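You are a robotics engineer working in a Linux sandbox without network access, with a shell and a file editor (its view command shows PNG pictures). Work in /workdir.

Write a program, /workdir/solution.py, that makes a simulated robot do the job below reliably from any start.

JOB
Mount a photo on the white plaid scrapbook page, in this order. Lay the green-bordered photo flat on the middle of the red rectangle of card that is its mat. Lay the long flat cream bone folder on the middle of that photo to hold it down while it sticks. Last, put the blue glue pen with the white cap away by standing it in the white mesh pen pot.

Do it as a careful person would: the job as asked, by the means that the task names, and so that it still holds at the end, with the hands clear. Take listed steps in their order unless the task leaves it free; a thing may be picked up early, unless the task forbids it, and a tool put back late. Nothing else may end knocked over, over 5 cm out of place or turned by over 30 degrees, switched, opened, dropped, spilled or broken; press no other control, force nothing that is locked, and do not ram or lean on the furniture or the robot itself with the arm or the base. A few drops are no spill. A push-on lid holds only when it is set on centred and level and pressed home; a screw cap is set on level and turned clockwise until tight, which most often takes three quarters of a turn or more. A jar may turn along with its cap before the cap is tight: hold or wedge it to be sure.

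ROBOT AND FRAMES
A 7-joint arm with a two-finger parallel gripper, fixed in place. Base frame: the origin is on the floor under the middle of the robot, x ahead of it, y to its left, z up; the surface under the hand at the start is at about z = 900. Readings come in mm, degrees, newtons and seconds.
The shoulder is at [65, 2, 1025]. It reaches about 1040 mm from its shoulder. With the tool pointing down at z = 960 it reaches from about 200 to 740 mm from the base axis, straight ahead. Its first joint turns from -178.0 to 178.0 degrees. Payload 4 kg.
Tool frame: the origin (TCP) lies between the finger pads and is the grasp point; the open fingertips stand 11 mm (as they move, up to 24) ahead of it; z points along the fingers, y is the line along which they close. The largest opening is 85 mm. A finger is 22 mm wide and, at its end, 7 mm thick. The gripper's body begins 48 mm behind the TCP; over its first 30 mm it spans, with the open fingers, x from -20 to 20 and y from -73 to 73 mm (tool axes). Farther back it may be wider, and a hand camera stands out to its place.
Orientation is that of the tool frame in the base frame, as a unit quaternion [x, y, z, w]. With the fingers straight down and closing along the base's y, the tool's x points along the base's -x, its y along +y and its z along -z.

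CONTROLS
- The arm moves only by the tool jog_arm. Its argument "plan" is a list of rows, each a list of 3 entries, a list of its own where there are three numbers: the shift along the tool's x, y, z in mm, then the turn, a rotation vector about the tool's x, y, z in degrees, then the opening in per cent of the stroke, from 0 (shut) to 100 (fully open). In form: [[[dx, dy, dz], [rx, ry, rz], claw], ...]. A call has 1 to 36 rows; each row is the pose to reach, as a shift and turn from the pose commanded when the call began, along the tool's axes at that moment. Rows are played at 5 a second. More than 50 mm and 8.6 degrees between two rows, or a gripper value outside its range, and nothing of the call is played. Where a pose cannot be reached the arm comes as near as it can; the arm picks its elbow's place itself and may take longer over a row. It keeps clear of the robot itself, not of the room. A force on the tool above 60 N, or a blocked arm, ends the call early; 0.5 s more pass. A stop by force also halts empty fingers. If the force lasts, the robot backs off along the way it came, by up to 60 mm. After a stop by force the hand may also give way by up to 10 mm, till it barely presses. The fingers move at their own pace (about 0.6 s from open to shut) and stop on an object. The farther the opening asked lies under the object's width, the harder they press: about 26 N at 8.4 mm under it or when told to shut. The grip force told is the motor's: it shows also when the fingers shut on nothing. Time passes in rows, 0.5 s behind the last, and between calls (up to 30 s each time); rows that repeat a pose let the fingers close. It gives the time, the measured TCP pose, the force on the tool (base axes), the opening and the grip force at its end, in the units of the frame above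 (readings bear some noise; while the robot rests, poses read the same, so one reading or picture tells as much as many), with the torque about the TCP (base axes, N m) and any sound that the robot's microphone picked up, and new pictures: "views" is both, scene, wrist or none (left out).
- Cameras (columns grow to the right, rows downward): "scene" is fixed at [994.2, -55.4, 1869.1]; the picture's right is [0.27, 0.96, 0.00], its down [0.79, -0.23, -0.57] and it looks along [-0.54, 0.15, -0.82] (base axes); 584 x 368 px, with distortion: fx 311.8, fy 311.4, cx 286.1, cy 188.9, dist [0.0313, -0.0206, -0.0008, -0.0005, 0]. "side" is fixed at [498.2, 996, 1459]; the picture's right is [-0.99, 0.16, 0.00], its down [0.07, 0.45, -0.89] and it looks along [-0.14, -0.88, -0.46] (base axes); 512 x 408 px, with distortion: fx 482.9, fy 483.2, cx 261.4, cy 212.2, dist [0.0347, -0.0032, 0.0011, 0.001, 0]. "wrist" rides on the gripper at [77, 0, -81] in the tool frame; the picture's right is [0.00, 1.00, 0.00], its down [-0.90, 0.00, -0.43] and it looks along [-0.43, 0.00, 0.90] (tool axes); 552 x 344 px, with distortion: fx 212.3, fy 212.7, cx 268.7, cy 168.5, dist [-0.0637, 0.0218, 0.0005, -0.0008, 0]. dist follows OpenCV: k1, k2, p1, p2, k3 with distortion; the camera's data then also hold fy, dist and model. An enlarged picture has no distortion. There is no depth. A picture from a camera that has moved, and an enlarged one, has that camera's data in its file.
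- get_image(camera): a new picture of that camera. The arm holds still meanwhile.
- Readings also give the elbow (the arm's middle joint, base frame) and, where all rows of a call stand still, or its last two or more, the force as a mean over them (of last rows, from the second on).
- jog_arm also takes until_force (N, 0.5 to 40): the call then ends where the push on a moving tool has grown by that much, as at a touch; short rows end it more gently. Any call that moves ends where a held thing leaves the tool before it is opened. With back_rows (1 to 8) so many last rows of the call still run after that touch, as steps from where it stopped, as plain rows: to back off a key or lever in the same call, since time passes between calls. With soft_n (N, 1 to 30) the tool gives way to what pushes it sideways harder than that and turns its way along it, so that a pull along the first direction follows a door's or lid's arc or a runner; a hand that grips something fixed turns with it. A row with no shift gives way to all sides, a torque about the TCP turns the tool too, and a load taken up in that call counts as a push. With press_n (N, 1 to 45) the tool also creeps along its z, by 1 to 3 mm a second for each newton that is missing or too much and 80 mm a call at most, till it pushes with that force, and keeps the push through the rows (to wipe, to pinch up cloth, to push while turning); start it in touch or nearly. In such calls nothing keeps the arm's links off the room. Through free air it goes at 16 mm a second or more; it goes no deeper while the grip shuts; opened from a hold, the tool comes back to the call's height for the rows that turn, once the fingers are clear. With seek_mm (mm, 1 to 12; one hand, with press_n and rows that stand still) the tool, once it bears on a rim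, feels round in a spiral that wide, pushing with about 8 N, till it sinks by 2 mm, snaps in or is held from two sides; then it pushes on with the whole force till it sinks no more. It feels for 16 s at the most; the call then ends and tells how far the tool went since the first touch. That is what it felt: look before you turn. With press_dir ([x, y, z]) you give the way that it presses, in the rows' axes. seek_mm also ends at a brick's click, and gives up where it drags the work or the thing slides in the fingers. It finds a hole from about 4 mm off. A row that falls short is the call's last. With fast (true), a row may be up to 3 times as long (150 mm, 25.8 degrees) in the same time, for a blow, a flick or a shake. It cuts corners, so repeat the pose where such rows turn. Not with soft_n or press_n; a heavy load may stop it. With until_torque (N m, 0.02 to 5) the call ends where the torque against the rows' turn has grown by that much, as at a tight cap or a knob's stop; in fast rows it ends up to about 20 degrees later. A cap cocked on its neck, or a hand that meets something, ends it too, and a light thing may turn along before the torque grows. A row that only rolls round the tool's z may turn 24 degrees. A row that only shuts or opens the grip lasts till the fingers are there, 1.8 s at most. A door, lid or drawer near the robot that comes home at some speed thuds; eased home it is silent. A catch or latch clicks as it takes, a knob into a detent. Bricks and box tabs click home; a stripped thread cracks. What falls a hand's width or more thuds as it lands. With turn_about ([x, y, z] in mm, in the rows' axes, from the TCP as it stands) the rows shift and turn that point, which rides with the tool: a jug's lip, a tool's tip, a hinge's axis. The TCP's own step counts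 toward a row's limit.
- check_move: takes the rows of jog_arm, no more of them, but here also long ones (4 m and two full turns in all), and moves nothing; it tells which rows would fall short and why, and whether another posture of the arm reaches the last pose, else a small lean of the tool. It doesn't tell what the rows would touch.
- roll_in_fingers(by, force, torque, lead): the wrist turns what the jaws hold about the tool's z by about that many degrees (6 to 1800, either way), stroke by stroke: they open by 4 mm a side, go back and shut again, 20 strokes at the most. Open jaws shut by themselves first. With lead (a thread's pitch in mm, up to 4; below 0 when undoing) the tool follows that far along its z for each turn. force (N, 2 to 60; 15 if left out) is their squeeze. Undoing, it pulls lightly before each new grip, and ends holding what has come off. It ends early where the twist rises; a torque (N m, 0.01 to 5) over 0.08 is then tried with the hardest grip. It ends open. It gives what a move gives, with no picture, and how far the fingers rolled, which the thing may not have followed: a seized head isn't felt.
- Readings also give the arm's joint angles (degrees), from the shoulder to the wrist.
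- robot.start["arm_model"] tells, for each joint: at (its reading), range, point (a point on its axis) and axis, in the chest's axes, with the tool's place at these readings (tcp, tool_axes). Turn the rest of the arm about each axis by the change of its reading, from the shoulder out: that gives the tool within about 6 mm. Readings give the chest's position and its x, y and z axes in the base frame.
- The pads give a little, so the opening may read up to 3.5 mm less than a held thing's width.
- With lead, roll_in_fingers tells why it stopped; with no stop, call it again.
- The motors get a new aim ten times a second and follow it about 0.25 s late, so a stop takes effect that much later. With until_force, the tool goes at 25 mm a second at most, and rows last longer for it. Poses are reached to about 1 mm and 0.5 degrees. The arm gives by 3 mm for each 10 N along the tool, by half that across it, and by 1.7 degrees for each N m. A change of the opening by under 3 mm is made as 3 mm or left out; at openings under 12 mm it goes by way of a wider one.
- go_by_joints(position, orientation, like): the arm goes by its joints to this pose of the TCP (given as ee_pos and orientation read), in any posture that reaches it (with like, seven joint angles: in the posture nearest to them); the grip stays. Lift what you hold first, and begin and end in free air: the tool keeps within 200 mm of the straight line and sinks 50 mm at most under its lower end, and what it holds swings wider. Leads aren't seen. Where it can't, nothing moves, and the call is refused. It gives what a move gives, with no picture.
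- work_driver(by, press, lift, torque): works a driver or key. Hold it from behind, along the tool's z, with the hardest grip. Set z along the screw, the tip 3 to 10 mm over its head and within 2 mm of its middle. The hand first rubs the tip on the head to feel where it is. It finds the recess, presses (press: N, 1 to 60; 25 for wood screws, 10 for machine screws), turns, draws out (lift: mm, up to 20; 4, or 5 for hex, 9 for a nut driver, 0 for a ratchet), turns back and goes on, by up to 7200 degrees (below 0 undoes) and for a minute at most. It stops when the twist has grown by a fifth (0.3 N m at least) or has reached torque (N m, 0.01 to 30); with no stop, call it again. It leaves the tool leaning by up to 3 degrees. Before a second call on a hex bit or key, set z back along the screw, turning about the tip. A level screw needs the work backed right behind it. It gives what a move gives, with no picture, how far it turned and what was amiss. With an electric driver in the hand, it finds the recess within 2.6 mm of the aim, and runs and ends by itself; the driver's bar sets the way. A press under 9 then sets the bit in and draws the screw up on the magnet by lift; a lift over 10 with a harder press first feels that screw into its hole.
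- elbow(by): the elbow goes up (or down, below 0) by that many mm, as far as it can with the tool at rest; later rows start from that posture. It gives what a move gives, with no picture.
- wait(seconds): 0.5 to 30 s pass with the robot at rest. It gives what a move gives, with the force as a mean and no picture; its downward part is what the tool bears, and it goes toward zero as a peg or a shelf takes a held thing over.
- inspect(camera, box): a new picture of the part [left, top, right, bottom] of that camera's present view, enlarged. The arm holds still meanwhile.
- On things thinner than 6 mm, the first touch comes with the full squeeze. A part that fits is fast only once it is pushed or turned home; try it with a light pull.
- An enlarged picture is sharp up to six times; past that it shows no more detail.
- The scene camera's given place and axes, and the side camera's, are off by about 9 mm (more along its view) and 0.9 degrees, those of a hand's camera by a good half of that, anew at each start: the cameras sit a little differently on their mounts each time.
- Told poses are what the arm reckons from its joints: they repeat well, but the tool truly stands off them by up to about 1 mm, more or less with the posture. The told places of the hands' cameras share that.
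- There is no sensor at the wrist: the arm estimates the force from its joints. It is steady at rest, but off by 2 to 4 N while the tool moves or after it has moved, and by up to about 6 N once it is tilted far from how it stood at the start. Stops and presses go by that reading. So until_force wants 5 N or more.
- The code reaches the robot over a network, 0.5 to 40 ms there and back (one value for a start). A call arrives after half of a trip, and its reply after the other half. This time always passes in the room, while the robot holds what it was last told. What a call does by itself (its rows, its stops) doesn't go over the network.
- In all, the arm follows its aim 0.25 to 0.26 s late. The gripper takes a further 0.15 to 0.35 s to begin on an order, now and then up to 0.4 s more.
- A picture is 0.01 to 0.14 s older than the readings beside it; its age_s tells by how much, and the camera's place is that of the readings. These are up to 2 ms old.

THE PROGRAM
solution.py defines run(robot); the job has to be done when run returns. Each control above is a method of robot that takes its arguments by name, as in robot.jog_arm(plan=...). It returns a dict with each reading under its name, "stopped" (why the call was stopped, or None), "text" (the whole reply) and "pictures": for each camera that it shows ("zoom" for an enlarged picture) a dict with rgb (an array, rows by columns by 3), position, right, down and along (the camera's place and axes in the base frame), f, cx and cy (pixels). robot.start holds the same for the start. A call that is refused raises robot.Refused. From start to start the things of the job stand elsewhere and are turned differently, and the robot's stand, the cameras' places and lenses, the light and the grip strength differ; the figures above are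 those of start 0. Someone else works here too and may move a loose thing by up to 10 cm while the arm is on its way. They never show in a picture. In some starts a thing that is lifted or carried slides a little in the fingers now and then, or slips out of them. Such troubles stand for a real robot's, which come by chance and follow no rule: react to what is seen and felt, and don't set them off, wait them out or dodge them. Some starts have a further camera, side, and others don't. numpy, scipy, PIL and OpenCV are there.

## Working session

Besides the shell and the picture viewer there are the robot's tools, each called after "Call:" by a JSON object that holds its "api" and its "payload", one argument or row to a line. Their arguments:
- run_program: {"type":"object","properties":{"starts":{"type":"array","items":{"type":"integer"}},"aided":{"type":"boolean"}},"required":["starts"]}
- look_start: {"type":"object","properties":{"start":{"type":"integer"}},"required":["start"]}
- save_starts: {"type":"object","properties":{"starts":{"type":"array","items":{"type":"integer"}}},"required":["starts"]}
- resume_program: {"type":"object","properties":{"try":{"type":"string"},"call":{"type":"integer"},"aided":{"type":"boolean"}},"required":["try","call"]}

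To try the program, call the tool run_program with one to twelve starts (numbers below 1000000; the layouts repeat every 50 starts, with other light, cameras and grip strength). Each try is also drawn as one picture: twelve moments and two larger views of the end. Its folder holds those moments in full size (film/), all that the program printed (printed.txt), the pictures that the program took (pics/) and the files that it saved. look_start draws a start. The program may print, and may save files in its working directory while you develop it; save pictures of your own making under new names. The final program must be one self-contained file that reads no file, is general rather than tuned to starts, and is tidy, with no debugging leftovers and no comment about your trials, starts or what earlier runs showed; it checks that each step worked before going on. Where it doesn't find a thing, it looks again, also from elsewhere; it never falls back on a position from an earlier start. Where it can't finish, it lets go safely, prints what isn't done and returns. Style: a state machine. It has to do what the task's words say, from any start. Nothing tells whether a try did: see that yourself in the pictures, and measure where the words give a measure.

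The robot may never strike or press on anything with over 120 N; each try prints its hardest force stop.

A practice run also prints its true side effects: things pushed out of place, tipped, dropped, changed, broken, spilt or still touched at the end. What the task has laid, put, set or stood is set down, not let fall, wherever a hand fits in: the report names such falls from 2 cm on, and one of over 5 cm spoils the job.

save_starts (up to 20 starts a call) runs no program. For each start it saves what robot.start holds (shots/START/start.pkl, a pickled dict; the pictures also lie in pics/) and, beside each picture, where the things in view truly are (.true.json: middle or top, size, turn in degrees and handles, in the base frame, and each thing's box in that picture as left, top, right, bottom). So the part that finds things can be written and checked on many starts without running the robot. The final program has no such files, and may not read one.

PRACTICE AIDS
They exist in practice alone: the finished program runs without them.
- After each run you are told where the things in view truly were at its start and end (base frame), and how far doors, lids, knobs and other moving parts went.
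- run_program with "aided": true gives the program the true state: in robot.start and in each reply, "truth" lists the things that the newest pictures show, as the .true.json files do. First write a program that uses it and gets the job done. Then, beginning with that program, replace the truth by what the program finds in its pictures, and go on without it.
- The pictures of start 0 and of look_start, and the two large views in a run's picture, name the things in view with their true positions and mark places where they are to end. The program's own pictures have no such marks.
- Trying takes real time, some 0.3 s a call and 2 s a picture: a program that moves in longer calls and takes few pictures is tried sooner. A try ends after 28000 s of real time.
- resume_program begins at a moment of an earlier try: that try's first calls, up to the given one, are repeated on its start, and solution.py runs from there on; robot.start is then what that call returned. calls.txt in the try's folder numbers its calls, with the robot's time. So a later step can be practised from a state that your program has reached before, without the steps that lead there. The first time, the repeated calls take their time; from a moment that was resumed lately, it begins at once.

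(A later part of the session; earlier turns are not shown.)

Call:
{"api": "run_program", "payload": {
  "starts": [4,3,5,6,7,8],
  "aided": true
}}

```text
start 4: the program ran to its end; ended at 263 s after 126 calls; force stops 0; side effects: none; picture: runs/011_start4/film.png
truly, at the start (base frame, mm): green matted photo middle [320.0, -20.0, 900.0], its own corners [[271.0, 47.0, 900.0], [280.0, -93.0, 900.0], [369.0, -87.0, 900.0], [360.0, 53.0, 900.0]], 100% lying open; red matted photo middle [685.0, -5.0, 903.0], its own corners [[642.0, -76.0, 903.0], [767.0, -14.0, 903.0], [728.0, 66.0, 903.0], [602.0, 4.0, 903.0]], 100% lying open; bone folder middle [178.0, 34.0, 903.0], turned -86.0 degrees; glue pen middle [682.0, -297.0, 909.0], turned -84.0 degrees; pen pot middle [306.0, 186.0, 949.0], turned -11.0 degrees; tape gun cover middle [285.0, -388.0, 934.0], turned to -0.0 degrees (shut 0.0, open 120.0); adhesive roll middle [311.0, -359.0, 910.0], turned 0.0 degrees; bow tail middle [534.0, -220.0, 906.0]; paper bell middle [549.0, -223.0, 905.0], turned 0.0 degrees; tape gun middle [291.0, -422.0, 915.0], turned 0.0 degrees; round paper ornament middle [558.0, -140.0, 905.0], turned 0.0 degrees; striped paper ornament middle [570.0, -182.0, 905.0], turned 1.0 degrees; bow tail middle [575.0, -202.0, 904.0]; tape gun roller middle [393.0, -441.0, 919.0], turned to 0.0 degrees (shut 0.0, open 360.0); bow tail middle [571.0, -255.0, 903.0]; tape gun trigger middle [230.0, -473.0, 917.0], slid to -0.0 (shut 0.0, open 6.0)
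truly, at the end (base frame, mm): green matted photo middle [685.0, -6.0, 904.0], its own corners [[729.0, 64.0, 904.0], [602.0, 4.0, 904.0], [641.0, -76.0, 904.0], [767.0, -16.0, 904.0]], 100% lying open; red matted photo middle [684.0, -5.0, 903.0], its own corners [[641.0, -76.0, 903.0], [767.0, -14.0, 903.0], [727.0, 66.0, 903.0], [602.0, 4.0, 903.0]], 100% lying open; bone folder middle [686.0, -5.0, 907.0], turned 25.0 degrees; glue pen middle [320.0, 171.0, 964.0], turned -4.0 degrees; pen pot middle [306.0, 186.0, 949.0], turned -11.0 degrees; pen cap middle [332.0, 166.0, 1011.0], turned -4.0 degrees
truly, parts that move: tape gun cover turns from 0 (shut) to 120 (open) degrees: -0 at the start, -0 to -0 on the way, -0 at the end; tape gun roller turns from 0 (shut) to 360 (open) degrees: 0 at the start, 0 to 0 on the way, 0 at the end; tape gun trigger slides from 0 (shut) to 6 (open) mm: -0 at the start, -0 to -0 on the way, -0 at the end; top drawer slides from 0 (shut) to 475 (open) mm: 0 at the start, 0 to 0 on the way, 0 at the end; embosser lever turns from 0 (shut) to 30 (open) degrees: -0 at the start, -0 to -0 on the way, -0 at the end; rubber roller turns from 0 (shut) to 360 (open) degrees: 0 at the start, 0 to 0 on the way, 0 at the end; left cupboard door turns from 0 (shut) to 108 (open) degrees: 0 at the start, 0 to 0 on the way, 0 at the end
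All done.

start 3: the program ran to its end; ended at 216 s after 105 calls; force stops 0; side effects: none; picture: runs/011_start3/film.png
truly, at the start (base frame, mm): green matted photo middle [320.0, -20.0, 900.0], its own corners [[271.0, 47.0, 900.0], [280.0, -93.0, 900.0], [369.0, -87.0, 900.0], [360.0, 53.0, 900.0]], 100% lying open; red matted photo middle [685.0, -5.0, 903.0], its own corners [[642.0, -76.0, 903.0], [767.0, -14.0, 903.0], [728.0, 66.0, 903.0], [602.0, 4.0, 903.0]], 100% lying open; bone folder middle [303.0, 244.0, 903.0], turned 47.0 degrees; glue pen middle [682.0, -297.0, 909.0], turned -84.0 degrees; pen pot middle [239.0, 390.0, 949.0], turned 104.0 degrees
truly, at the end (base frame, mm): green matted photo middle [686.0, -4.0, 904.0], its own corners [[728.0, 67.0, 904.0], [603.0, 4.0, 904.0], [643.0, -76.0, 904.0], [768.0, -13.0, 904.0]], 100% lying open; red matted photo middle [684.0, -4.0, 903.0], its own corners [[641.0, -76.0, 903.0], [767.0, -13.0, 903.0], [727.0, 67.0, 903.0], [602.0, 4.0, 903.0]], 100% lying open; bone folder middle [686.0, -5.0, 907.0], turned 27.0 degrees; glue pen middle [256.0, 395.0, 963.0], turned 12.0 degrees; pen pot middle [239.0, 390.0, 949.0], turned 104.0 degrees; pen cap middle [267.0, 406.0, 1009.0], turned 12.0 degrees; top drawer middle [407.0, 350.0, 779.0], slid to 0.0 (shut 0.0, open 475.0); rubber roller middle [480.0, 560.0, 916.0], turned to 0.0 degrees (shut 0.0, open 360.0); journaling card middle [600.0, 360.0, 900.0], its own corners [[567.0, 413.0, 900.0], [558.0, 313.0, 900.0], [634.0, 307.0, 900.0], [642.0, 406.0, 900.0]], 100% lying open; brayer roller middle [551.0, 559.0, 910.0], turned -90.0 degrees
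truly, parts that move: tape gun cover turns from 0 (shut) to 120 (open) degrees: -0 at the start, -0 to -0 on the way, -0 at the end; tape gun roller turns from 0 (shut) to 360 (open) degrees: 0 at the start, 0 to 0 on the way, 0 at the end; tape gun trigger slides from 0 (shut) to 6 (open) mm: -0 at the start, -0 to -0 on the way, -0 at the end; rubber roller turns from 0 (shut) to 360 (open) degrees: 0 at the start, 0 to 0 on the way, 0 at the end; top drawer slides from 0 (shut) to 475 (open) mm: 0 at the start, 0 to 0 on the way, 0 at the end; embosser lever turns from 0 (shut) to 30 (open) degrees: -0 at the start, -0 to -0 on the way, -0 at the end
All done.

start 5: the program ran to its end; ended at 220 s after 106 calls; force stops 0; side effects: none; picture: runs/011_start5/film.png
truly, at the start (base frame, mm): green matted photo middle [370.0, 30.0, 900.0], its own corners [[321.0, 97.0, 900.0], [330.0, -43.0, 900.0], [419.0, -37.0, 900.0], [410.0, 103.0, 900.0]], 100% lying open; red matted photo middle [735.0, 45.0, 903.0], its own corners [[692.0, -26.0, 903.0], [817.0, 36.0, 903.0], [778.0, 116.0, 903.0], [652.0, 54.0, 903.0]], 100% lying open; bone folder middle [265.0, 273.0, 903.0], turned 40.0 degrees; glue pen middle [732.0, -247.0, 909.0], turned -84.0 degrees; pen pot middle [431.0, 334.0, 949.0], turned 162.0 degrees; adhesive roll middle [361.0, -309.0, 910.0], turned 0.0 degrees; tape gun cover middle [335.0, -338.0, 934.0], turned to -0.0 degrees (shut 0.0, open 120.0); bow tail middle [584.0, -170.0, 906.0]; round paper ornament middle [608.0, -90.0, 905.0], turned 0.0 degrees; paper bell middle [599.0, -173.0, 905.0], turned 0.0 degrees; striped paper ornament middle [620.0, -131.0, 905.0], turned 1.0 degrees; tape gun middle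 [342.0, -372.0, 915.0], turned 0.0 degrees; plaid scrapbook page middle [700.0, -50.0, 903.0], its own corners [[547.0, -202.0, 903.0], [852.0, -202.0, 903.0], [852.0, 102.0, 903.0], [548.0, 103.0, 903.0]], 100% lying open; tape gun trigger middle [280.0, -422.0, 917.0], slid to -0.0 (shut 0.0, open 6.0)
truly, at the end (base frame, mm): green matted photo middle [734.0, 45.0, 904.0], its own corners [[777.0, 116.0, 904.0], [651.0, 53.0, 904.0], [691.0, -26.0, 904.0], [816.0, 36.0, 904.0]], 100% lying open; red matted photo middle [735.0, 45.0, 903.0], its own corners [[692.0, -26.0, 903.0], [817.0, 36.0, 903.0], [778.0, 116.0, 903.0], [652.0, 54.0, 903.0]], 100% lying open; bone folder middle [732.0, 44.0, 907.0], turned 27.0 degrees; glue pen middle [425.0, 312.0, 964.0], turned 14.0 degrees; pen pot middle [431.0, 334.0, 949.0], turned 162.0 degrees; pen cap middle [421.0, 303.0, 1012.0], turned 14.0 degrees; journaling card middle [650.0, 410.0, 900.0], its own corners [[617.0, 463.0, 900.0], [608.0, 364.0, 900.0], [683.0, 357.0, 900.0], [692.0, 456.0, 900.0]], 100% lying open; rubber roller middle [530.0, 610.0, 916.0], turned to 0.0 degrees (shut 0.0, open 360.0); top drawer middle [457.0, 400.0, 779.0], slid to 0.0 (shut 0.0, open 475.0); brayer roller middle [601.0, 609.0, 910.0], turned -90.0 degrees; embosser lever middle [882.0, 420.0, 1021.0], turned to -0.0 degrees (shut 0.0, open 30.0)
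truly, parts that move: tape gun cover turns from 0 (shut) to 120 (open) degrees: -0 at the start, -0 to -0 on the way, -0 at the end; tape gun trigger slides from 0 (shut) to 6 (open) mm: -0 at the start, -0 to -0 on the way, -0 at the end; rubber roller turns from 0 (shut) to 360 (open) degrees: 0 at the start, 0 to 0 on the way, 0 at the end; top drawer slides from 0 (shut) to 475 (open) mm: 0 at the start, 0 to 0 on the way, 0 at the end; left cupboard door turns from 0 (shut) to 108 (open) degrees: 0 at the start, 0 to 0 on the way, 0 at the end; second drawer slides from 0 (shut) to 475 (open) mm: 0 at the start, 0 to 0 on the way, 0 at the end; embosser lever turns from 0 (shut) to 30 (open) degrees: -0 at the start, -0 to -0 on the way, -0 at the end
STAND_PEN: the pen didn't come down on the pot's floor
All done.

start 6: the program ran to its end; ended at 316 s after 158 calls; force stops 0; side effects: none; picture: runs/011_start6/film.png
truly, at the start (base frame, mm): green matted photo middle [320.0, 30.0, 900.0], its own corners [[271.0, 97.0, 900.0], [280.0, -43.0, 900.0], [369.0, -37.0, 900.0], [360.0, 103.0, 900.0]], 100% lying open; red matted photo middle [685.0, 45.0, 903.0], its own corners [[642.0, -26.0, 903.0], [767.0, 36.0, 903.0], [728.0, 116.0, 903.0], [602.0, 54.0, 903.0]], 100% lying open; bone folder middle [366.0, 301.0, 903.0], turned 26.0 degrees; glue pen middle [682.0, -247.0, 909.0], turned -84.0 degrees; pen pot middle [342.0, 496.0, 949.0], turned -123.0 degrees
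truly, at the end (base frame, mm): green matted photo middle [704.0, 77.0, 903.0], its own corners [[656.0, 145.0, 903.0], [664.0, 5.0, 904.0], [752.0, 10.0, 904.0], [744.0, 150.0, 903.0]], 100% lying open; red matted photo middle [686.0, 40.0, 903.0], its own corners [[642.0, -30.0, 903.0], [768.0, 30.0, 903.0], [730.0, 110.0, 903.0], [604.0, 50.0, 903.0]], 100% lying open; bone folder middle [706.0, 76.0, 907.0], turned -86.0 degrees; glue pen middle [342.0, 473.0, 965.0], turned 0.0 degrees; pen pot middle [342.0, 496.0, 949.0], turned -123.0 degrees; pen cap middle [341.0, 464.0, 1012.0], turned 0.0 degrees; rubber roller middle [480.0, 610.0, 916.0], turned to 0.0 degrees (shut 0.0, open 360.0); brayer roller middle [551.0, 609.0, 910.0], turned -90.0 degrees; journaling card middle [600.0, 410.0, 900.0], its own corners [[567.0, 463.0, 900.0], [558.0, 363.0, 900.0], [634.0, 357.0, 900.0], [642.0, 456.0, 900.0]], 100% lying open
truly, parts that move: tape gun cover turns from 0 (shut) to 120 (open) degrees: -0 at the start, -0 to -0 on the way, -0 at the end; tape gun roller turns from 0 (shut) to 360 (open) degrees: 0 at the start, 0 to 0 on the way, 0 at the end; tape gun trigger slides from 0 (shut) to 6 (open) mm: -0 at the start, -0 to -0 on the way, -0 at the end; rubber roller turns from 0 (shut) to 360 (open) degrees: 0 at the start, 0 to 0 on the way, 0 at the end; embosser lever turns from 0 (shut) to 30 (open) degrees: -0 at the start, -0 to -0 on the way, -0 at the end; embossing die slides from 0 (shut) to 12 (open) mm: -0 at the start, -0 to -0 on the way, -0 at the end
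SLIDE_PHOTO: stopped in row 3: the held thing left the tool; the commanded pose is now the measured one
LAY_PHOTO: the arm fell short of its goal
The hand can't get clear: the arm fell short of its goal
CHECK_PHOTO: the arm fell short of its goal
The hand can't get clear: the arm fell short of its goal
LAY_FOLDER: stopped in row 20: the held thing left the tool; the commanded pose is now the measured one
LAY_FOLDER: the arm fell short of its goal
The hand can't get clear: the arm fell short of its goal
CHECK_FOLDER: the arm fell short of its goal
The hand can't get clear: the arm fell short of its goal
CHECK_FOLDER: the arm fell short of its goal
The hand can't get clear: the arm fell short of its goal
CHECK_FOLDER: the arm fell short of its goal
The hand can't get clear: the arm fell short of its goal
CHECK_FOLDER: the arm fell short of its goal
The hand can't get clear: the arm fell short of its goal
CHECK_FOLDER: the arm fell short of its goal
The hand can't get clear: the arm fell short of its goal
All done.

start 7: the program ran to its end; ended at 222 s after 103 calls; force stops 0; side effects: none; picture: runs/011_start7/film.png
truly, at the start (base frame, mm): green matted photo middle [320.0, 30.0, 900.0], its own corners [[271.0, 97.0, 900.0], [280.0, -43.0, 900.0], [369.0, -37.0, 900.0], [360.0, 103.0, 900.0]], 100% lying open; red matted photo middle [685.0, 45.0, 903.0], its own corners [[642.0, -26.0, 903.0], [767.0, 36.0, 903.0], [728.0, 116.0, 903.0], [602.0, 54.0, 903.0]], 100% lying open; bone folder middle [232.0, 230.0, 903.0], turned -29.0 degrees; glue pen middle [682.0, -247.0, 909.0], turned -84.0 degrees; pen pot middle [213.0, 492.0, 949.0], turned -171.0 degrees; round paper ornament middle [558.0, -90.0, 905.0], turned 0.0 degrees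; striped paper ornament middle [570.0, -132.0, 905.0], turned 1.0 degrees; bow tail middle [534.0, -170.0, 906.0]; paper bell middle [549.0, -173.0, 905.0], turned 0.0 degrees; bow tail middle [575.0, -152.0, 904.0]; plaid scrapbook page middle [650.0, -50.0, 903.0], its own corners [[497.0, -202.0, 903.0], [802.0, -203.0, 903.0], [802.0, 102.0, 903.0], [498.0, 102.0, 903.0]], 100% lying open; bow tail middle [571.0, -205.0, 903.0]
truly, at the end (base frame, mm): green matted photo middle [684.0, 47.0, 904.0], its own corners [[727.0, 118.0, 904.0], [602.0, 55.0, 904.0], [642.0, -24.0, 904.0], [767.0, 39.0, 904.0]], 100% lying open; red matted photo middle [684.0, 45.0, 903.0], its own corners [[641.0, -26.0, 903.0], [767.0, 37.0, 903.0], [727.0, 116.0, 903.0], [602.0, 54.0, 903.0]], 100% lying open; bone folder middle [683.0, 45.0, 907.0], turned 26.0 degrees; glue pen middle [213.0, 470.0, 965.0], turned 0.0 degrees; pen pot middle [213.0, 492.0, 949.0], turned -171.0 degrees; pen cap middle [213.0, 460.0, 1012.0], turned 0.0 degrees; rubber roller middle [480.0, 610.0, 916.0], turned to 0.0 degrees (shut 0.0, open 360.0); top drawer middle [407.0, 400.0, 779.0], slid to 0.0 (shut 0.0, open 475.0); brayer roller middle [551.0, 609.0, 910.0], turned -90.0 degrees
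truly, parts that move: tape gun cover turns from 0 (shut) to 120 (open) degrees: -0 at the start, -0 to -0 on the way, -0 at the end; tape gun roller turns from 0 (shut) to 360 (open) degrees: 0 at the start, 0 to 0 on the way, 0 at the end; tape gun trigger slides from 0 (shut) to 6 (open) mm: -0 at the start, -0 to -0 on the way, -0 at the end; rubber roller turns from 0 (shut) to 360 (open) degrees: 0 at the start, 0 to 0 on the way, 0 at the end; top drawer slides from 0 (shut) to 475 (open) mm: 0 at the start, 0 to 0 on the way, 0 at the end; embosser lever turns from 0 (shut) to 30 (open) degrees: -0 at the start, -0 to -0 on the way, -0 at the end
All done.

start 8: the program ran to its end; ended at 205 s after 123 calls; force stops 0; side effects: none; picture: runs/011_start8/film.png
truly, at the start (base frame, mm): green matted photo middle [320.0, 30.0, 900.0], its own corners [[271.0, 97.0, 900.0], [280.0, -43.0, 900.0], [369.0, -37.0, 900.0], [360.0, 103.0, 900.0]], 100% lying open; red matted photo middle [685.0, 45.0, 903.0], its own corners [[642.0, -26.0, 903.0], [767.0, 36.0, 903.0], [728.0, 116.0, 903.0], [602.0, 54.0, 903.0]], 100% lying open; bone folder middle [223.0, 197.0, 903.0], turned 147.0 degrees; glue pen middle [682.0, -247.0, 909.0], turned -84.0 degrees; pen pot middle [267.0, 422.0, 949.0], turned -28.0 degrees; adhesive roll middle [311.0, -309.0, 910.0], turned 0.0 degrees; tape gun cover middle [285.0, -338.0, 934.0], turned to -0.0 degrees (shut 0.0, open 120.0); paper bell middle [549.0, -173.0, 905.0], turned 0.0 degrees; round paper ornament middle [558.0, -90.0, 905.0], turned 0.0 degrees; striped paper ornament middle [570.0, -132.0, 905.0], turned 1.0 degrees; bow tail middle [575.0, -152.0, 904.0]; bow tail middle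 [571.0, -205.0, 903.0]; tape gun middle [291.0, -372.0, 915.0], turned 0.0 degrees; tape gun roller middle [393.0, -391.0, 919.0], turned to 0.0 degrees (shut 0.0, open 360.0); plaid scrapbook page middle [650.0, -50.0, 903.0], its own corners [[497.0, -202.0, 903.0], [802.0, -203.0, 903.0], [802.0, 102.0, 903.0], [498.0, 102.0, 903.0]], 100% lying open; tape gun trigger middle [230.0, -423.0, 917.0], slid to -0.0 (shut 0.0, open 6.0)
truly, at the end (base frame, mm): green matted photo middle [685.0, 44.0, 904.0], its own corners [[729.0, 114.0, 904.0], [603.0, 53.0, 904.0], [642.0, -27.0, 904.0], [768.0, 34.0, 904.0]], 100% lying open; red matted photo middle [685.0, 45.0, 903.0], its own corners [[642.0, -26.0, 903.0], [767.0, 36.0, 903.0], [728.0, 116.0, 903.0], [602.0, 54.0, 903.0]], 100% lying open; bone folder middle [687.0, 48.0, 907.0], turned 26.0 degrees; glue pen middle [682.0, -247.0, 909.0], turned -84.0 degrees; pen pot middle [267.0, 422.0, 949.0], turned -28.0 degrees; cutting mat middle [723.0, -20.0, 901.0], turned 0.0 degrees; plaid scrapbook page middle [650.0, -50.0, 903.0], its own corners [[497.0, -202.0, 903.0], [802.0, -203.0, 903.0], [802.0, 102.0, 903.0], [498.0, 102.0, 903.0]], 100% lying open; tape strip middle [871.0, 26.0, 967.0], its own corners [[864.0, -16.0, 957.0], [883.0, -15.0, 957.0], [878.0, 69.0, 978.0], [859.0, 68.0, 978.0]], 100% lying open; clear tape roll middle [869.0, 64.0, 951.0], turned 3.0 degrees; hanging twine middle [701.0, -99.0, 904.0]; tape dispenser middle [870.0, 57.0, 931.0], turned 3.0 degrees; hanging twine middle [705.0, -134.0, 904.0]; round paper ornament middle [559.0, -90.0, 905.0], turned 0.0 degrees; striped paper ornament middle [570.0, -132.0, 905.0], turned 1.0 degrees; hanging twine middle [690.0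, -177.0, 904.0]; ink pad lid middle [963.0, 26.0, 926.0], turned 7.0 degrees
truly, parts that move: tape gun cover turns from 0 (shut) to 120 (open) degrees: -0 at the start, -0 to -0 on the way, -0 at the end; tape gun roller turns from 0 (shut) to 360 (open) degrees: 0 at the start, 0 to 0 on the way, 0 at the end; tape gun trigger slides from 0 (shut) to 6 (open) mm: -0 at the start, -0 to -0 on the way, -0 at the end; top drawer slides from 0 (shut) to 475 (open) mm: 0 at the start, 0 to 0 on the way, 0 at the end; rubber roller turns from 0 (shut) to 360 (open) degrees: 0 at the start, 0 to 0 on the way, 0 at the end; left cupboard door turns from 0 (shut) to 108 (open) degrees: 0 at the start, 0 to 0 on the way, 0 at the end; second drawer slides from 0 (shut) to 475 (open) mm: 0 at the start, 0 to 0 on the way, 0 at the end
PICK_FOLDER: the bone folder is no longer where it was
PICK_FOLDER: the bone folder is no longer where it was
PICK_FOLDER: the bone folder is no longer where it was
PICK_FOLDER: the bone folder is no longer where it was
PICK_FOLDER: the bone folder is no longer where it was
PICK_FOLDER: the bone folder is no longer where it was
Not done: the bone folder on the middle of the photo; the glue pen standing in the pot
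```

```bash
cd /workdir && cat src/a_geometry.py src/b_view.py src/c_shapes.py
```

```text
"""Mount a photo on a scrapbook page, weigh it down with the bone folder and put the glue pen away.

The photo is too thin to pinch off the counter, so it is slid part way over the counter's edge and
taken by its faces.  The pen is laid down once on the way, so that it can be stood cap up.
All things are found with the wrist camera.  Lengths are mm and angles degrees, in the base frame.
"""
from collections import Counter, namedtuple
from enum import Enum, auto
from functools import lru_cache
from itertools import combinations, product

import cv2
import numpy as np
from scipy.ndimage import gaussian_filter1d, map_coordinates
from scipy.optimize import least_squares
from scipy.spatial.transform import Rotation

UP = np.array([0.0, 0.0, 1.0])
COUNTER_Z = 900.0       # nominal; it is measured by sight and then by touch
STROKE = 85.0
CAMERA_PLACE = np.array([77.0, 0.0, -81.0])      # of the wrist camera, in tool axes
CAMERA_AXES = np.array([[0.0, 1.0, 0.0], [-0.903, 0.0, -0.43], [-0.43, 0.0, 0.903]]).T


# ------------------------------------------------------------------ geometry

Pose = namedtuple("Pose", "place axes")


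def unit(v):
    return np.asarray(v, float) / np.linalg.norm(v)


def toward(heading):
    """Level unit vector."""
    return np.array([np.cos(np.radians(heading)), np.sin(np.radians(heading)), 0.0])


def heading_of(v):
    return float(np.degrees(np.arctan2(v[1], v[0])))


def wrap(angle, period=360.0):
    return (angle + period / 2) % period - period / 2


def at_height(point, z):
    return np.array([point[0], point[1], z], float)


def turned(rotvec):
    return cv2.Rodrigues(np.radians(np.asarray(rotvec, float)))[0]


def turn_between(first, second):
    """Rotation vector, in the axes of `first`, that leads to `second`."""
    return Rotation.from_matrix(first.T @ second).as_rotvec(degrees=True)


def raised(pose, rise):
    return Pose(pose.place + rise * UP, pose.axes)


def withdrawn(pose, distance):
    """The pose, drawn back along the fingers."""
    return Pose(pose.place - distance * pose.axes[:, 2], pose.axes)


def alike(first, second, distance, angle):
    return (np.linalg.norm(first.place - second.place) < distance
            and np.linalg.norm(turn_between(first.axes, second.axes)) < angle)


def between(start, goal, count):
    """Evenly spaced poses on the straight way; the last one is the goal."""
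    shift, spin = goal.place - start.place, turn_between(start.axes, goal.axes)
    return [Pose(start.place + share * shift, start.axes @ turned(share * spin))
            for share in np.arange(1, count + 1) / count]


def lying(place, heading):
    """The pose of a flat or long thing; its x axis runs along its length."""
    return Pose(np.array(place, float), turned(heading * UP))


def reversed_ends(thing):
    return Pose(thing.place, turned(180 * UP) @ thing.axes)


def points_of(pose, local):
    """Points given in the pose's own axes, in the base frame."""
    local = np.asarray(local, float)
    return pose.place + local @ pose.axes.T[:local.shape[-1]]


def carried(pose, source, target):
    """Where a pose that is tied to a thing comes to when the thing goes from source to target."""
    spin = target.axes @ source.axes.T
    return Pose(target.place + spin @ (pose.place - source.place), spin @ pose.axes)


def leaning(heading, lean):
    """Tool axes with a level closing line: the fingers point down and `lean` toward `heading`,
    and the camera is on the side of `heading`."""
    z = toward(heading) * np.sin(np.radians(lean)) - UP * np.cos(np.radians(lean))
    y = toward(heading - 90)
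    return np.column_stack([np.cross(y, z), y, z])


def flat_jaws(heading, pitch):
    """Tool axes with one finger above the other: they point along `heading`, `pitch` downward."""
    z = toward(heading) * np.cos(np.radians(pitch)) - UP * np.sin(np.radians(pitch))
    x = toward(heading - 90)
    return np.column_stack([x, np.cross(z, x), z])


def tip_ahead(width):
    """How far the fingertips stand ahead of the TCP; they swing on links of 57.5 mm."""
    return float(np.sqrt(57.5 ** 2 - (width / 2 - 5.5) ** 2) - 33.0)


@lru_cache
def hand_balls(width):
    """The gripper as balls in tool axes: rows of x, y, z and radius."""
    tip, half = tip_ahead(width), width / 2
    knuckle = np.array([55 + 7 * width / STROKE, -63 - 18 * width / STROKE])
    joint = np.array([half + 25.5, tip - 51])
    chain = [(half + 3.5, tip - back, 6, 5) for back in (5, 13, 21, 29)]
    chain += [(half + 8, tip - 38, 6, 9), (half + 16, tip - 46, 7, 9)]
    chain += [(*(joint + share * (knuckle - joint)), 6, 8) for share in np.linspace(0, 1, 6)]
    inner, root = np.array([half + 7.5, tip - 44]), np.array([13.0, -77.0])
    chain += [(*(inner + share * (root - inner)), 12, 8) for share in np.linspace(0.15, 1, 6)]
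    balls = [(sx * x, sy * y, z, r) for y, z, x, r in chain for sx in (-1, 1) for sy in (-1, 1)]
    balls += [(0, y, -85, 22) for y in (-30, 0, 30)]
    balls += [(0, 0, z, 42 if z > -150 else 48) for z in range(-120, -340, -30)]
    balls += [(82, 0, -90, 24), (-48, 0, -85, 24), (-48, 0, -105, 24), (55, 0, -152, 34)]
    return np.array(balls, float)


# ------------------------------------------------------------------ pictures

FEATURES = {            # of the logarithms of red, green and blue, so that exposure cancels out
    "green": lambda r, g, b: g - np.maximum(r, b),
    "red": lambda r, g, b: r - 1.5 * g + 0.5 * b,
    "blue": lambda r, g, b: b - r,
    "pale": lambda r, g, b: 2 * g - r,
    "white": lambda r, g, b: np.minimum(r, b),
    "grey": lambda r, g, b: 1.6 * b - r,
    "light": lambda r, g, b: g,
    "rosy": lambda r, g, b: r - g,
    "tan": lambda r, g, b: g - b,
}


class View:
    """One wrist picture.  `mount` is the shared error of the camera's mounting (shift, turn)."""

    def __init__(self, picture, mount, width):
        self.told_place = np.array(picture["position"], float)
        self.told_axes = np.column_stack([unit(picture[k]) for k in ("right", "down", "along")])
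        self.focal = np.array([picture["f"], picture.get("fy", picture["f"])], float)
        self.centre = np.array([picture["cx"], picture["cy"]], float)
        self.dist = np.array(picture.get("dist", np.zeros(5)), float)
        self.mount = mount
        self.logs = np.log(np.asarray(picture["rgb"], np.float32) + 12)
        self.size = np.array(self.logs.shape[1::-1])
        self.hidden = self._hand_mask(width)
        self._features = {}

    def pose(self, mount=None):
        mount = self.mount if mount is None else mount
        return self.told_place + self.told_axes @ mount[:3], self.told_axes @ turned(mount[3:])

    def _pixels(self, local):
        depth = np.maximum(local[..., 2], 1.0)
        x, y = np.clip(local[..., 0] / depth, -2, 2), np.clip(local[..., 1] / depth, -2, 2)
        k1, k2, p1, p2, k3 = self.dist
        r2 = x * x + y * y
        gain = 1 + r2 * (k1 + r2 * (k2 + r2 * k3))
        bent = np.stack([x * gain + 2 * p1 * x * y + p2 * (r2 + 2 * x * x),
                         y * gain + p1 * (r2 + 2 * y * y) + 2 * p2 * x * y], -1)
        return np.where(local[..., 2:] > 1, self.centre + self.focal * bent, -1e3)

    def _hand_mask(self, width):
        balls = hand_balls(width)
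        balls = balls[balls[:, 3] < 23]
        local = (balls[:, :3] - CAMERA_PLACE) @ CAMERA_AXES
        mask = np.zeros(self.logs.shape[:2], np.uint8)
        for pixel, depth, radius in zip(self._pixels(local), local[:, 2], balls[:, 3]):
            if depth > 35:
                size = int(self.focal[0] * (radius + 6) / depth)
                cv2.circle(mask, (int(pixel[0]), int(pixel[1])), size, 1, -1)
        return mask

    def pixels(self, points):
        place, axes = self.pose()
        return self._pixels((np.asarray(points) - place) @ axes)

    def rays(self, points):
        """Directions, in the camera's axes, in which the points are seen."""
        place, axes = self.pose()
        return (np.asarray(points) - place) @ axes

    def feature(self, name):
        """The feature's picture, NaN where the hand is in the way."""
        if name not in self._features:
            value = FEATURES[name](*np.moveaxis(self.logs, -1, 0))
            self._features[name] = np.where(self.hidden > 0, np.nan, value).astype(np.float32)
        return self._features[name]

    def sample(self, name, points):
        """A feature at points in the room; NaN where they are out of sight."""
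        pixels = self.pixels(points)
        return map_coordinates(self.feature(name), [pixels[..., 1], pixels[..., 0]], order=1, cval=np.nan)


class Patch:
    """A level grid of points; rows run along x and columns along y."""

    def __init__(self, low, high, z, step):
        self.xs, self.ys = (np.arange(low[i], high[i], step) for i in (0, 1))
        self.z, self.step = z, step

    def points(self, lift=0.0):
        x, y = np.meshgrid(self.xs, self.ys, indexing="ij")
        return np.stack([x, y, np.full_like(x, self.z + lift, dtype=float)], -1)


def blurred(image, sigma):
    """Gaussian blur that leaves NaN out."""
    seen = np.isfinite(image).astype(np.float32)
    total = cv2.GaussianBlur(np.nan_to_num(image).astype(np.float32), (0, 0), sigma)
    return np.where(seen > 0, total / np.maximum(cv2.GaussianBlur(seen, (0, 0), sigma), 1e-6), np.nan)


def median_seen(stack):
    """Median over the first axis that leaves NaN out."""
    stack = np.sort(np.asarray(stack), axis=0)
    count = np.isfinite(stack).sum(0, keepdims=True)
    low, high = np.maximum(count - 1, 0) // 2, np.minimum(count // 2, len(stack) - 1)
    return (np.take_along_axis(stack, low, 0) + np.take_along_axis(stack, high, 0))[0] / 2


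def grain_matches(views, patch):
    """Spots of the counter's grain seen in two views: (view, other view, ray in each)."""
    half, reach = 14, 11
    wide = half + reach
    grid = patch.points()
    maps = []
    for view in views:
        light = view.sample("light", grid)
        stone = blurred(view.sample("blue", grid), 4) < -0.17
        maps.append(np.where(stone, blurred(light, 0.8) - blurred(light, 6), np.nan).astype(np.float32))
    matches = []
    for (i, j), row, col in product(combinations(range(len(views)), 2), range(wide, len(patch.xs) - wide, 20),
                                    range(wide, len(patch.ys) - wide, 20)):
        small = maps[i][row - half:row + half + 1, col - half:col + half + 1]
        large = maps[j][row - wide:row + wide + 1, col - wide:col + wide + 1]
        if np.isnan(small).any() or np.isnan(large).any():
            continue
        score = cv2.matchTemplate(large, small, cv2.TM_CCOEFF_NORMED)
        r, c = np.unravel_index(score.argmax(), score.shape)
        if score[r, c] > 0.6 and min(r, c) > 0 and max(r, c) < 2 * reach:
            shift = np.array([r - reach + peak_offset(score[r - 1:r + 2, c]),
                              c - reach + peak_offset(score[r, c - 1:c + 2]), 0])
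            matches.append((i, j, views[i].rays(grid[row, col]), views[j].rays(grid[row, col] + patch.step * shift)))
    return matches


def calibrate(views, z):
    """The camera's mounting error under which the views agree on the counter at that height, or None."""
    matches = grain_matches(views, Patch((150, -450), (620, 650), z, 1.5))
    if len(matches) < 25:
        return None
    first, second, rays_first, rays_second = map(np.array, zip(*matches))

    def misfit(mount):
        places, axes = map(np.array, zip(*(view.pose(mount) for view in views)))

        def on_counter(index, rays):
            way = np.einsum("nij,nj->ni", axes[index], rays)
            return places[index, :2] + way[:, :2] * ((z - places[index, 2]) / way[:, 2])[:, None]

        gaps = on_counter(first, rays_first) - on_counter(second, rays_second)
        return np.r_[gaps.ravel(), mount[:3] / 10, mount[3:] / 1.2]

    mount = views[0].mount.copy()
    for loss in ("soft_l1", "cauchy"):
        mount = least_squares(misfit, mount, loss=loss, f_scale=0.6).x
    return mount if np.median(np.abs(misfit(mount))) < 1.0 else None


def peak_offset(three):
    """Where the parabola through three samples peaks, from the middle one."""
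    bend = three[0] - 2 * three[1] + three[2]
    return float(0.5 * (three[0] - three[2]) / bend) if bend < 0 else 0.0


# ------------------------------------------------------------------ finding things by their outlines

# At each point of an outline a feature falls, in the way of the normal, by at least `drop`.
Outline = namedtuple("Outline", "feature drop points normals")
# At the points of a fill a feature lies between `low` and `high`, and within `spread` of its median.
Fill = namedtuple("Fill", "feature low high spread points")
# A shape looks the same after a turn by `period`, lies `rise` above the counter and counts as seen from `sure` on.
Shape = namedtuple("Shape", "name period rise sure outlines fills")
Found = namedtuple("Found", "place heading support")

PHOTO_LENGTH, PHOTO_WIDTH, PHOTO_BORDER = 140.0, 89.0, 6.5
FOLDER_LENGTH, FOLDER_WIDTH = 150.0, 22.0
PEN_FOOT, PEN_TOP, PEN_WIDTH = -66.0, 66.0, 13.4        # along the pen, from its middle toward the cap
POT_RADIUS, POT_HEIGHT = 42.0, 98.0
PAGE_RISE = 3.4                                         # the mat's top above the counter


def outline(feature, drop, corners, spacing, z=0.0, inward=False):
    """Points along a line through `corners`, which runs anticlockwise round the thing."""
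    points, normals = [], []
    for start, end in zip(np.array(corners[:-1], float), np.array(corners[1:], float)):
        way = end - start
        count = max(1, round(np.linalg.norm(way) / spacing))
        for share in (np.arange(count) + 0.5) / count:
            points.append([*(start + share * way), z])
            normals.append(unit([way[1], -way[0], 0]) * (-1 if inward else 1))
    return Outline(feature, drop, np.array(points), np.array(normals))


def oblong(inset, near=None):
    """The photo's rim; with `near`, only its part beyond that place along its length."""
    x, y = PHOTO_LENGTH / 2 - inset, PHOTO_WIDTH / 2 - inset
    if near is not None:
        return [(near, -y), (x, -y), (x, y), (near, y)]
    return [(-x, -y), (x, -y), (x, y), (-x, y), (-x, -y)]


def ring(radius):
    return [radius * toward(angle)[:2] for angle in range(0, 361, 15)]


def lens():
    side = [(-75, 3.5), (-69, 6.6), (-58, 9.1), (-44, 10.5), (-28, 11), (-10, 11), (10, 10.5),
            (30, 9.3), (48, 7.2), (63, 4.4), (75, 0.9)]
    return [(x, -y) for x, y in side] + side[::-1] + [(-75, -3.5)]


def barrel(start, end):
    half = PEN_WIDTH / 2
    return [(start, -half), (end, -half), (end, half), (start, half), (start, -half)]


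def dots(start, end, offsets, z=0.0):
    return np.array([(x, y, z) for x in np.linspace(start, end, 12) for y in offsets])


PHOTO = Shape("photo", 180, 0.3, 0.56,
              [outline("green", 0.08, oblong(0), 14), outline("light", 0.1, oblong(PHOTO_BORDER), 14, inward=True)],
              [Fill("green", -9, 0.02, 9, np.vstack([dots(-58, -44, (-22, 0, 22)), dots(44, 58, (-22, 0, 22))]))])
PHOTO_END = Shape("end of the photo", 360, 0.8, 0.6, [outline("green", 0.08, oblong(0, near=25), 5)], [])
MAT = Shape("red mat", 180, PAGE_RISE, 0.75, [outline("red", 0.2, oblong(0), 10)],
            [Fill("red", 0.2, 9, 0.3, dots(-60, 60, (-35, 0, 35)))])
FOLDER = Shape("bone folder", 360, 0.0, 0.75, [outline("pale", 0.13, lens(), 8, z=4.0)],
               [Fill("rosy", -0.12, 0.25, 0.05, dots(-62, 52, (-2.5, 2.5), z=6.0))])
PEN = Shape("glue pen", 360, 8.0, 0.7,
            [outline("blue", 0.25, barrel(PEN_FOOT, 8.5), 6), outline("white", 0.12, barrel(21.5, PEN_TOP), 9)],
            [Fill("blue", 0.15, 9, 9, dots(PEN_FOOT + 4, 5, (-2.5, 2.5))),
             Fill("blue", -0.6, 0.3, 0.15, dots(26, PEN_TOP - 4, (-2, 2)))])
POT = Shape("pen pot", 0, 0.0, 0.52,
            [outline("grey", 0.07, ring(POT_RADIUS - 0.3), 20, z=POT_HEIGHT - 2),
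             outline("blue", 0.04, ring(POT_RADIUS + 0.4), 20, z=6.0)],
            [Fill("rosy", -0.12, 0.25, 0.1, dots(-22, 22, (-20, 0, 20), z=4.0))])


def likely_places(shape, views, patch, count):
    """The best few (place, heading) of a coarse search over the patch."""
    pad = int(90 / patch.step)
    rows, cols = len(patch.xs), len(patch.ys)
    wide = Patch([patch.xs[0] - pad * patch.step, patch.ys[0] - pad * patch.step],
                 [patch.xs[-1] + (pad + 0.5) * patch.step, patch.ys[-1] + (pad + 0.5) * patch.step],
                 patch.z, patch.step)
    maps = [median_seen([blurred(view.sample(line.feature, wide.points(line.points[0, 2])), 0.6)
                         for view in views]).astype(np.float32) / line.drop for line in shape.outlines]
    best, best_heading = np.full((rows, cols), -np.inf), np.zeros((rows, cols))
    for heading in range(0, max(shape.period, 1), 4):
        spin = turned(heading * UP)
        total = np.zeros((rows, cols), np.float32)
        for line, image in zip(shape.outlines, maps):
            for point, normal in zip(line.points @ spin.T, line.normals @ spin.T):
                (r0, c0), (r1, c1) = (np.rint((point + side * normal)[:2] / patch.step).astype(int) + pad
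                                      for side in (-2.4, 2.8))
                fall = image[r0:r0 + rows, c0:c0 + cols] - image[r1:r1 + rows, c1:c1 + cols]
                total += np.clip(cv2.patchNaNs(fall, 0), -1, 1.5)
        best_heading[total > best] = heading
        best = np.maximum(best, total)
    places = []
    for _ in range(count):
        row, col = np.unravel_index(best.argmax(), best.shape)
        places.append((np.array([patch.xs[row], patch.ys[col], patch.z]), best_heading[row, col]))
        best[max(row - 6, 0):row + 7, max(col - 6, 0):col + 7] = -np.inf
    return places


def fit(shape, views, place, heading, in_sight=0.8):
    """Draw the outline onto the edges near it.  The support is the share of it that lies on edges,
    of which at least `in_sight` is expected to show."""
    place, step = np.array(place, float), 0.25
    for reach in (5.0, 3.5, 3.0):
        spin = turned(heading * UP)
        offsets = np.arange(-reach - 2, reach + 2.01, step)
        rows, misses, strong, seen = [], [], [], []
        for line in shape.outlines:
            arms, normals = line.points @ spin.T, line.normals @ spin.T
            along = np.cross(normals, UP)[:, None, None] * np.array([-1.5, 0, 1.5])[:, None]
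            probes = place + arms[:, None, None] + normals[:, None, None] * offsets[:, None, None] + along
            profiles = np.array([view.sample(line.feature, probes).mean(-1) for view in views])
            visible = np.isfinite(profiles).all(-1)
            profiles = gaussian_filter1d(np.nan_to_num(profiles), 2.0, axis=-1)
            slope = -np.gradient(profiles, axis=-1)[..., 8:-8]
            edge = slope.argmax(-1)[..., None]
            fall = np.take_along_axis(profiles[..., :-16] - profiles[..., 16:], edge, -1)[..., 0]
            edge = edge[..., 0]
            strong.append(visible & (fall > 0.7 * line.drop) & (edge > 0) & (edge < slope.shape[-1] - 1))
            misses.append(offsets[8:-8][edge])
            seen.append(visible)
            rows.append(np.column_stack([normals[:, :2], np.cross(arms, normals)[:, 2] * np.pi / 180]))
        rows, misses, strong, seen = np.vstack(rows), np.hstack(misses), np.hstack(strong), np.hstack(seen)
        change = np.zeros(3)
        for _ in range(6):
            weights = strong / (1 + ((misses - rows @ change) / (0.4 * reach)) ** 2)
            normal = (rows.T * weights.sum(0)) @ rows + 0.02 * np.eye(3)
            change = np.linalg.solve(normal, rows.T @ (weights * misses).sum(0))
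        place[:2] += change[:2]
        heading += change[2]
    agrees = strong & (np.abs(misses - rows @ change) < 1.7)
    shares = agrees.sum(1) / np.maximum(seen.sum(1), in_sight * seen.shape[1])
    shares *= [filled(shape, view, place, heading) for view in views]
    return Found(place, wrap(heading), float(shares.max()))


def filled(shape, view, place, heading):
    """The share of the shape's inside that has the right colour."""
    share = 1.0
    for fill in shape.fills:
        values = view.sample(fill.feature, place + fill.points @ turned(heading * UP).T)
        values = values[np.isfinite(values)]
        if len(values) < 4:
            return 0.0
        even = np.abs(values - np.median(values)) < fill.spread
        share *= np.mean(even & (values > fill.low) & (values < fill.high))
    return share


def find(shape, views, patch):
    """The best supported pose of the shape in the patch."""
    fits = [fit(shape, views, place, heading) for place, heading in likely_places(shape, views, patch, 4)]
    return max(fits, key=lambda found: found.support)
```

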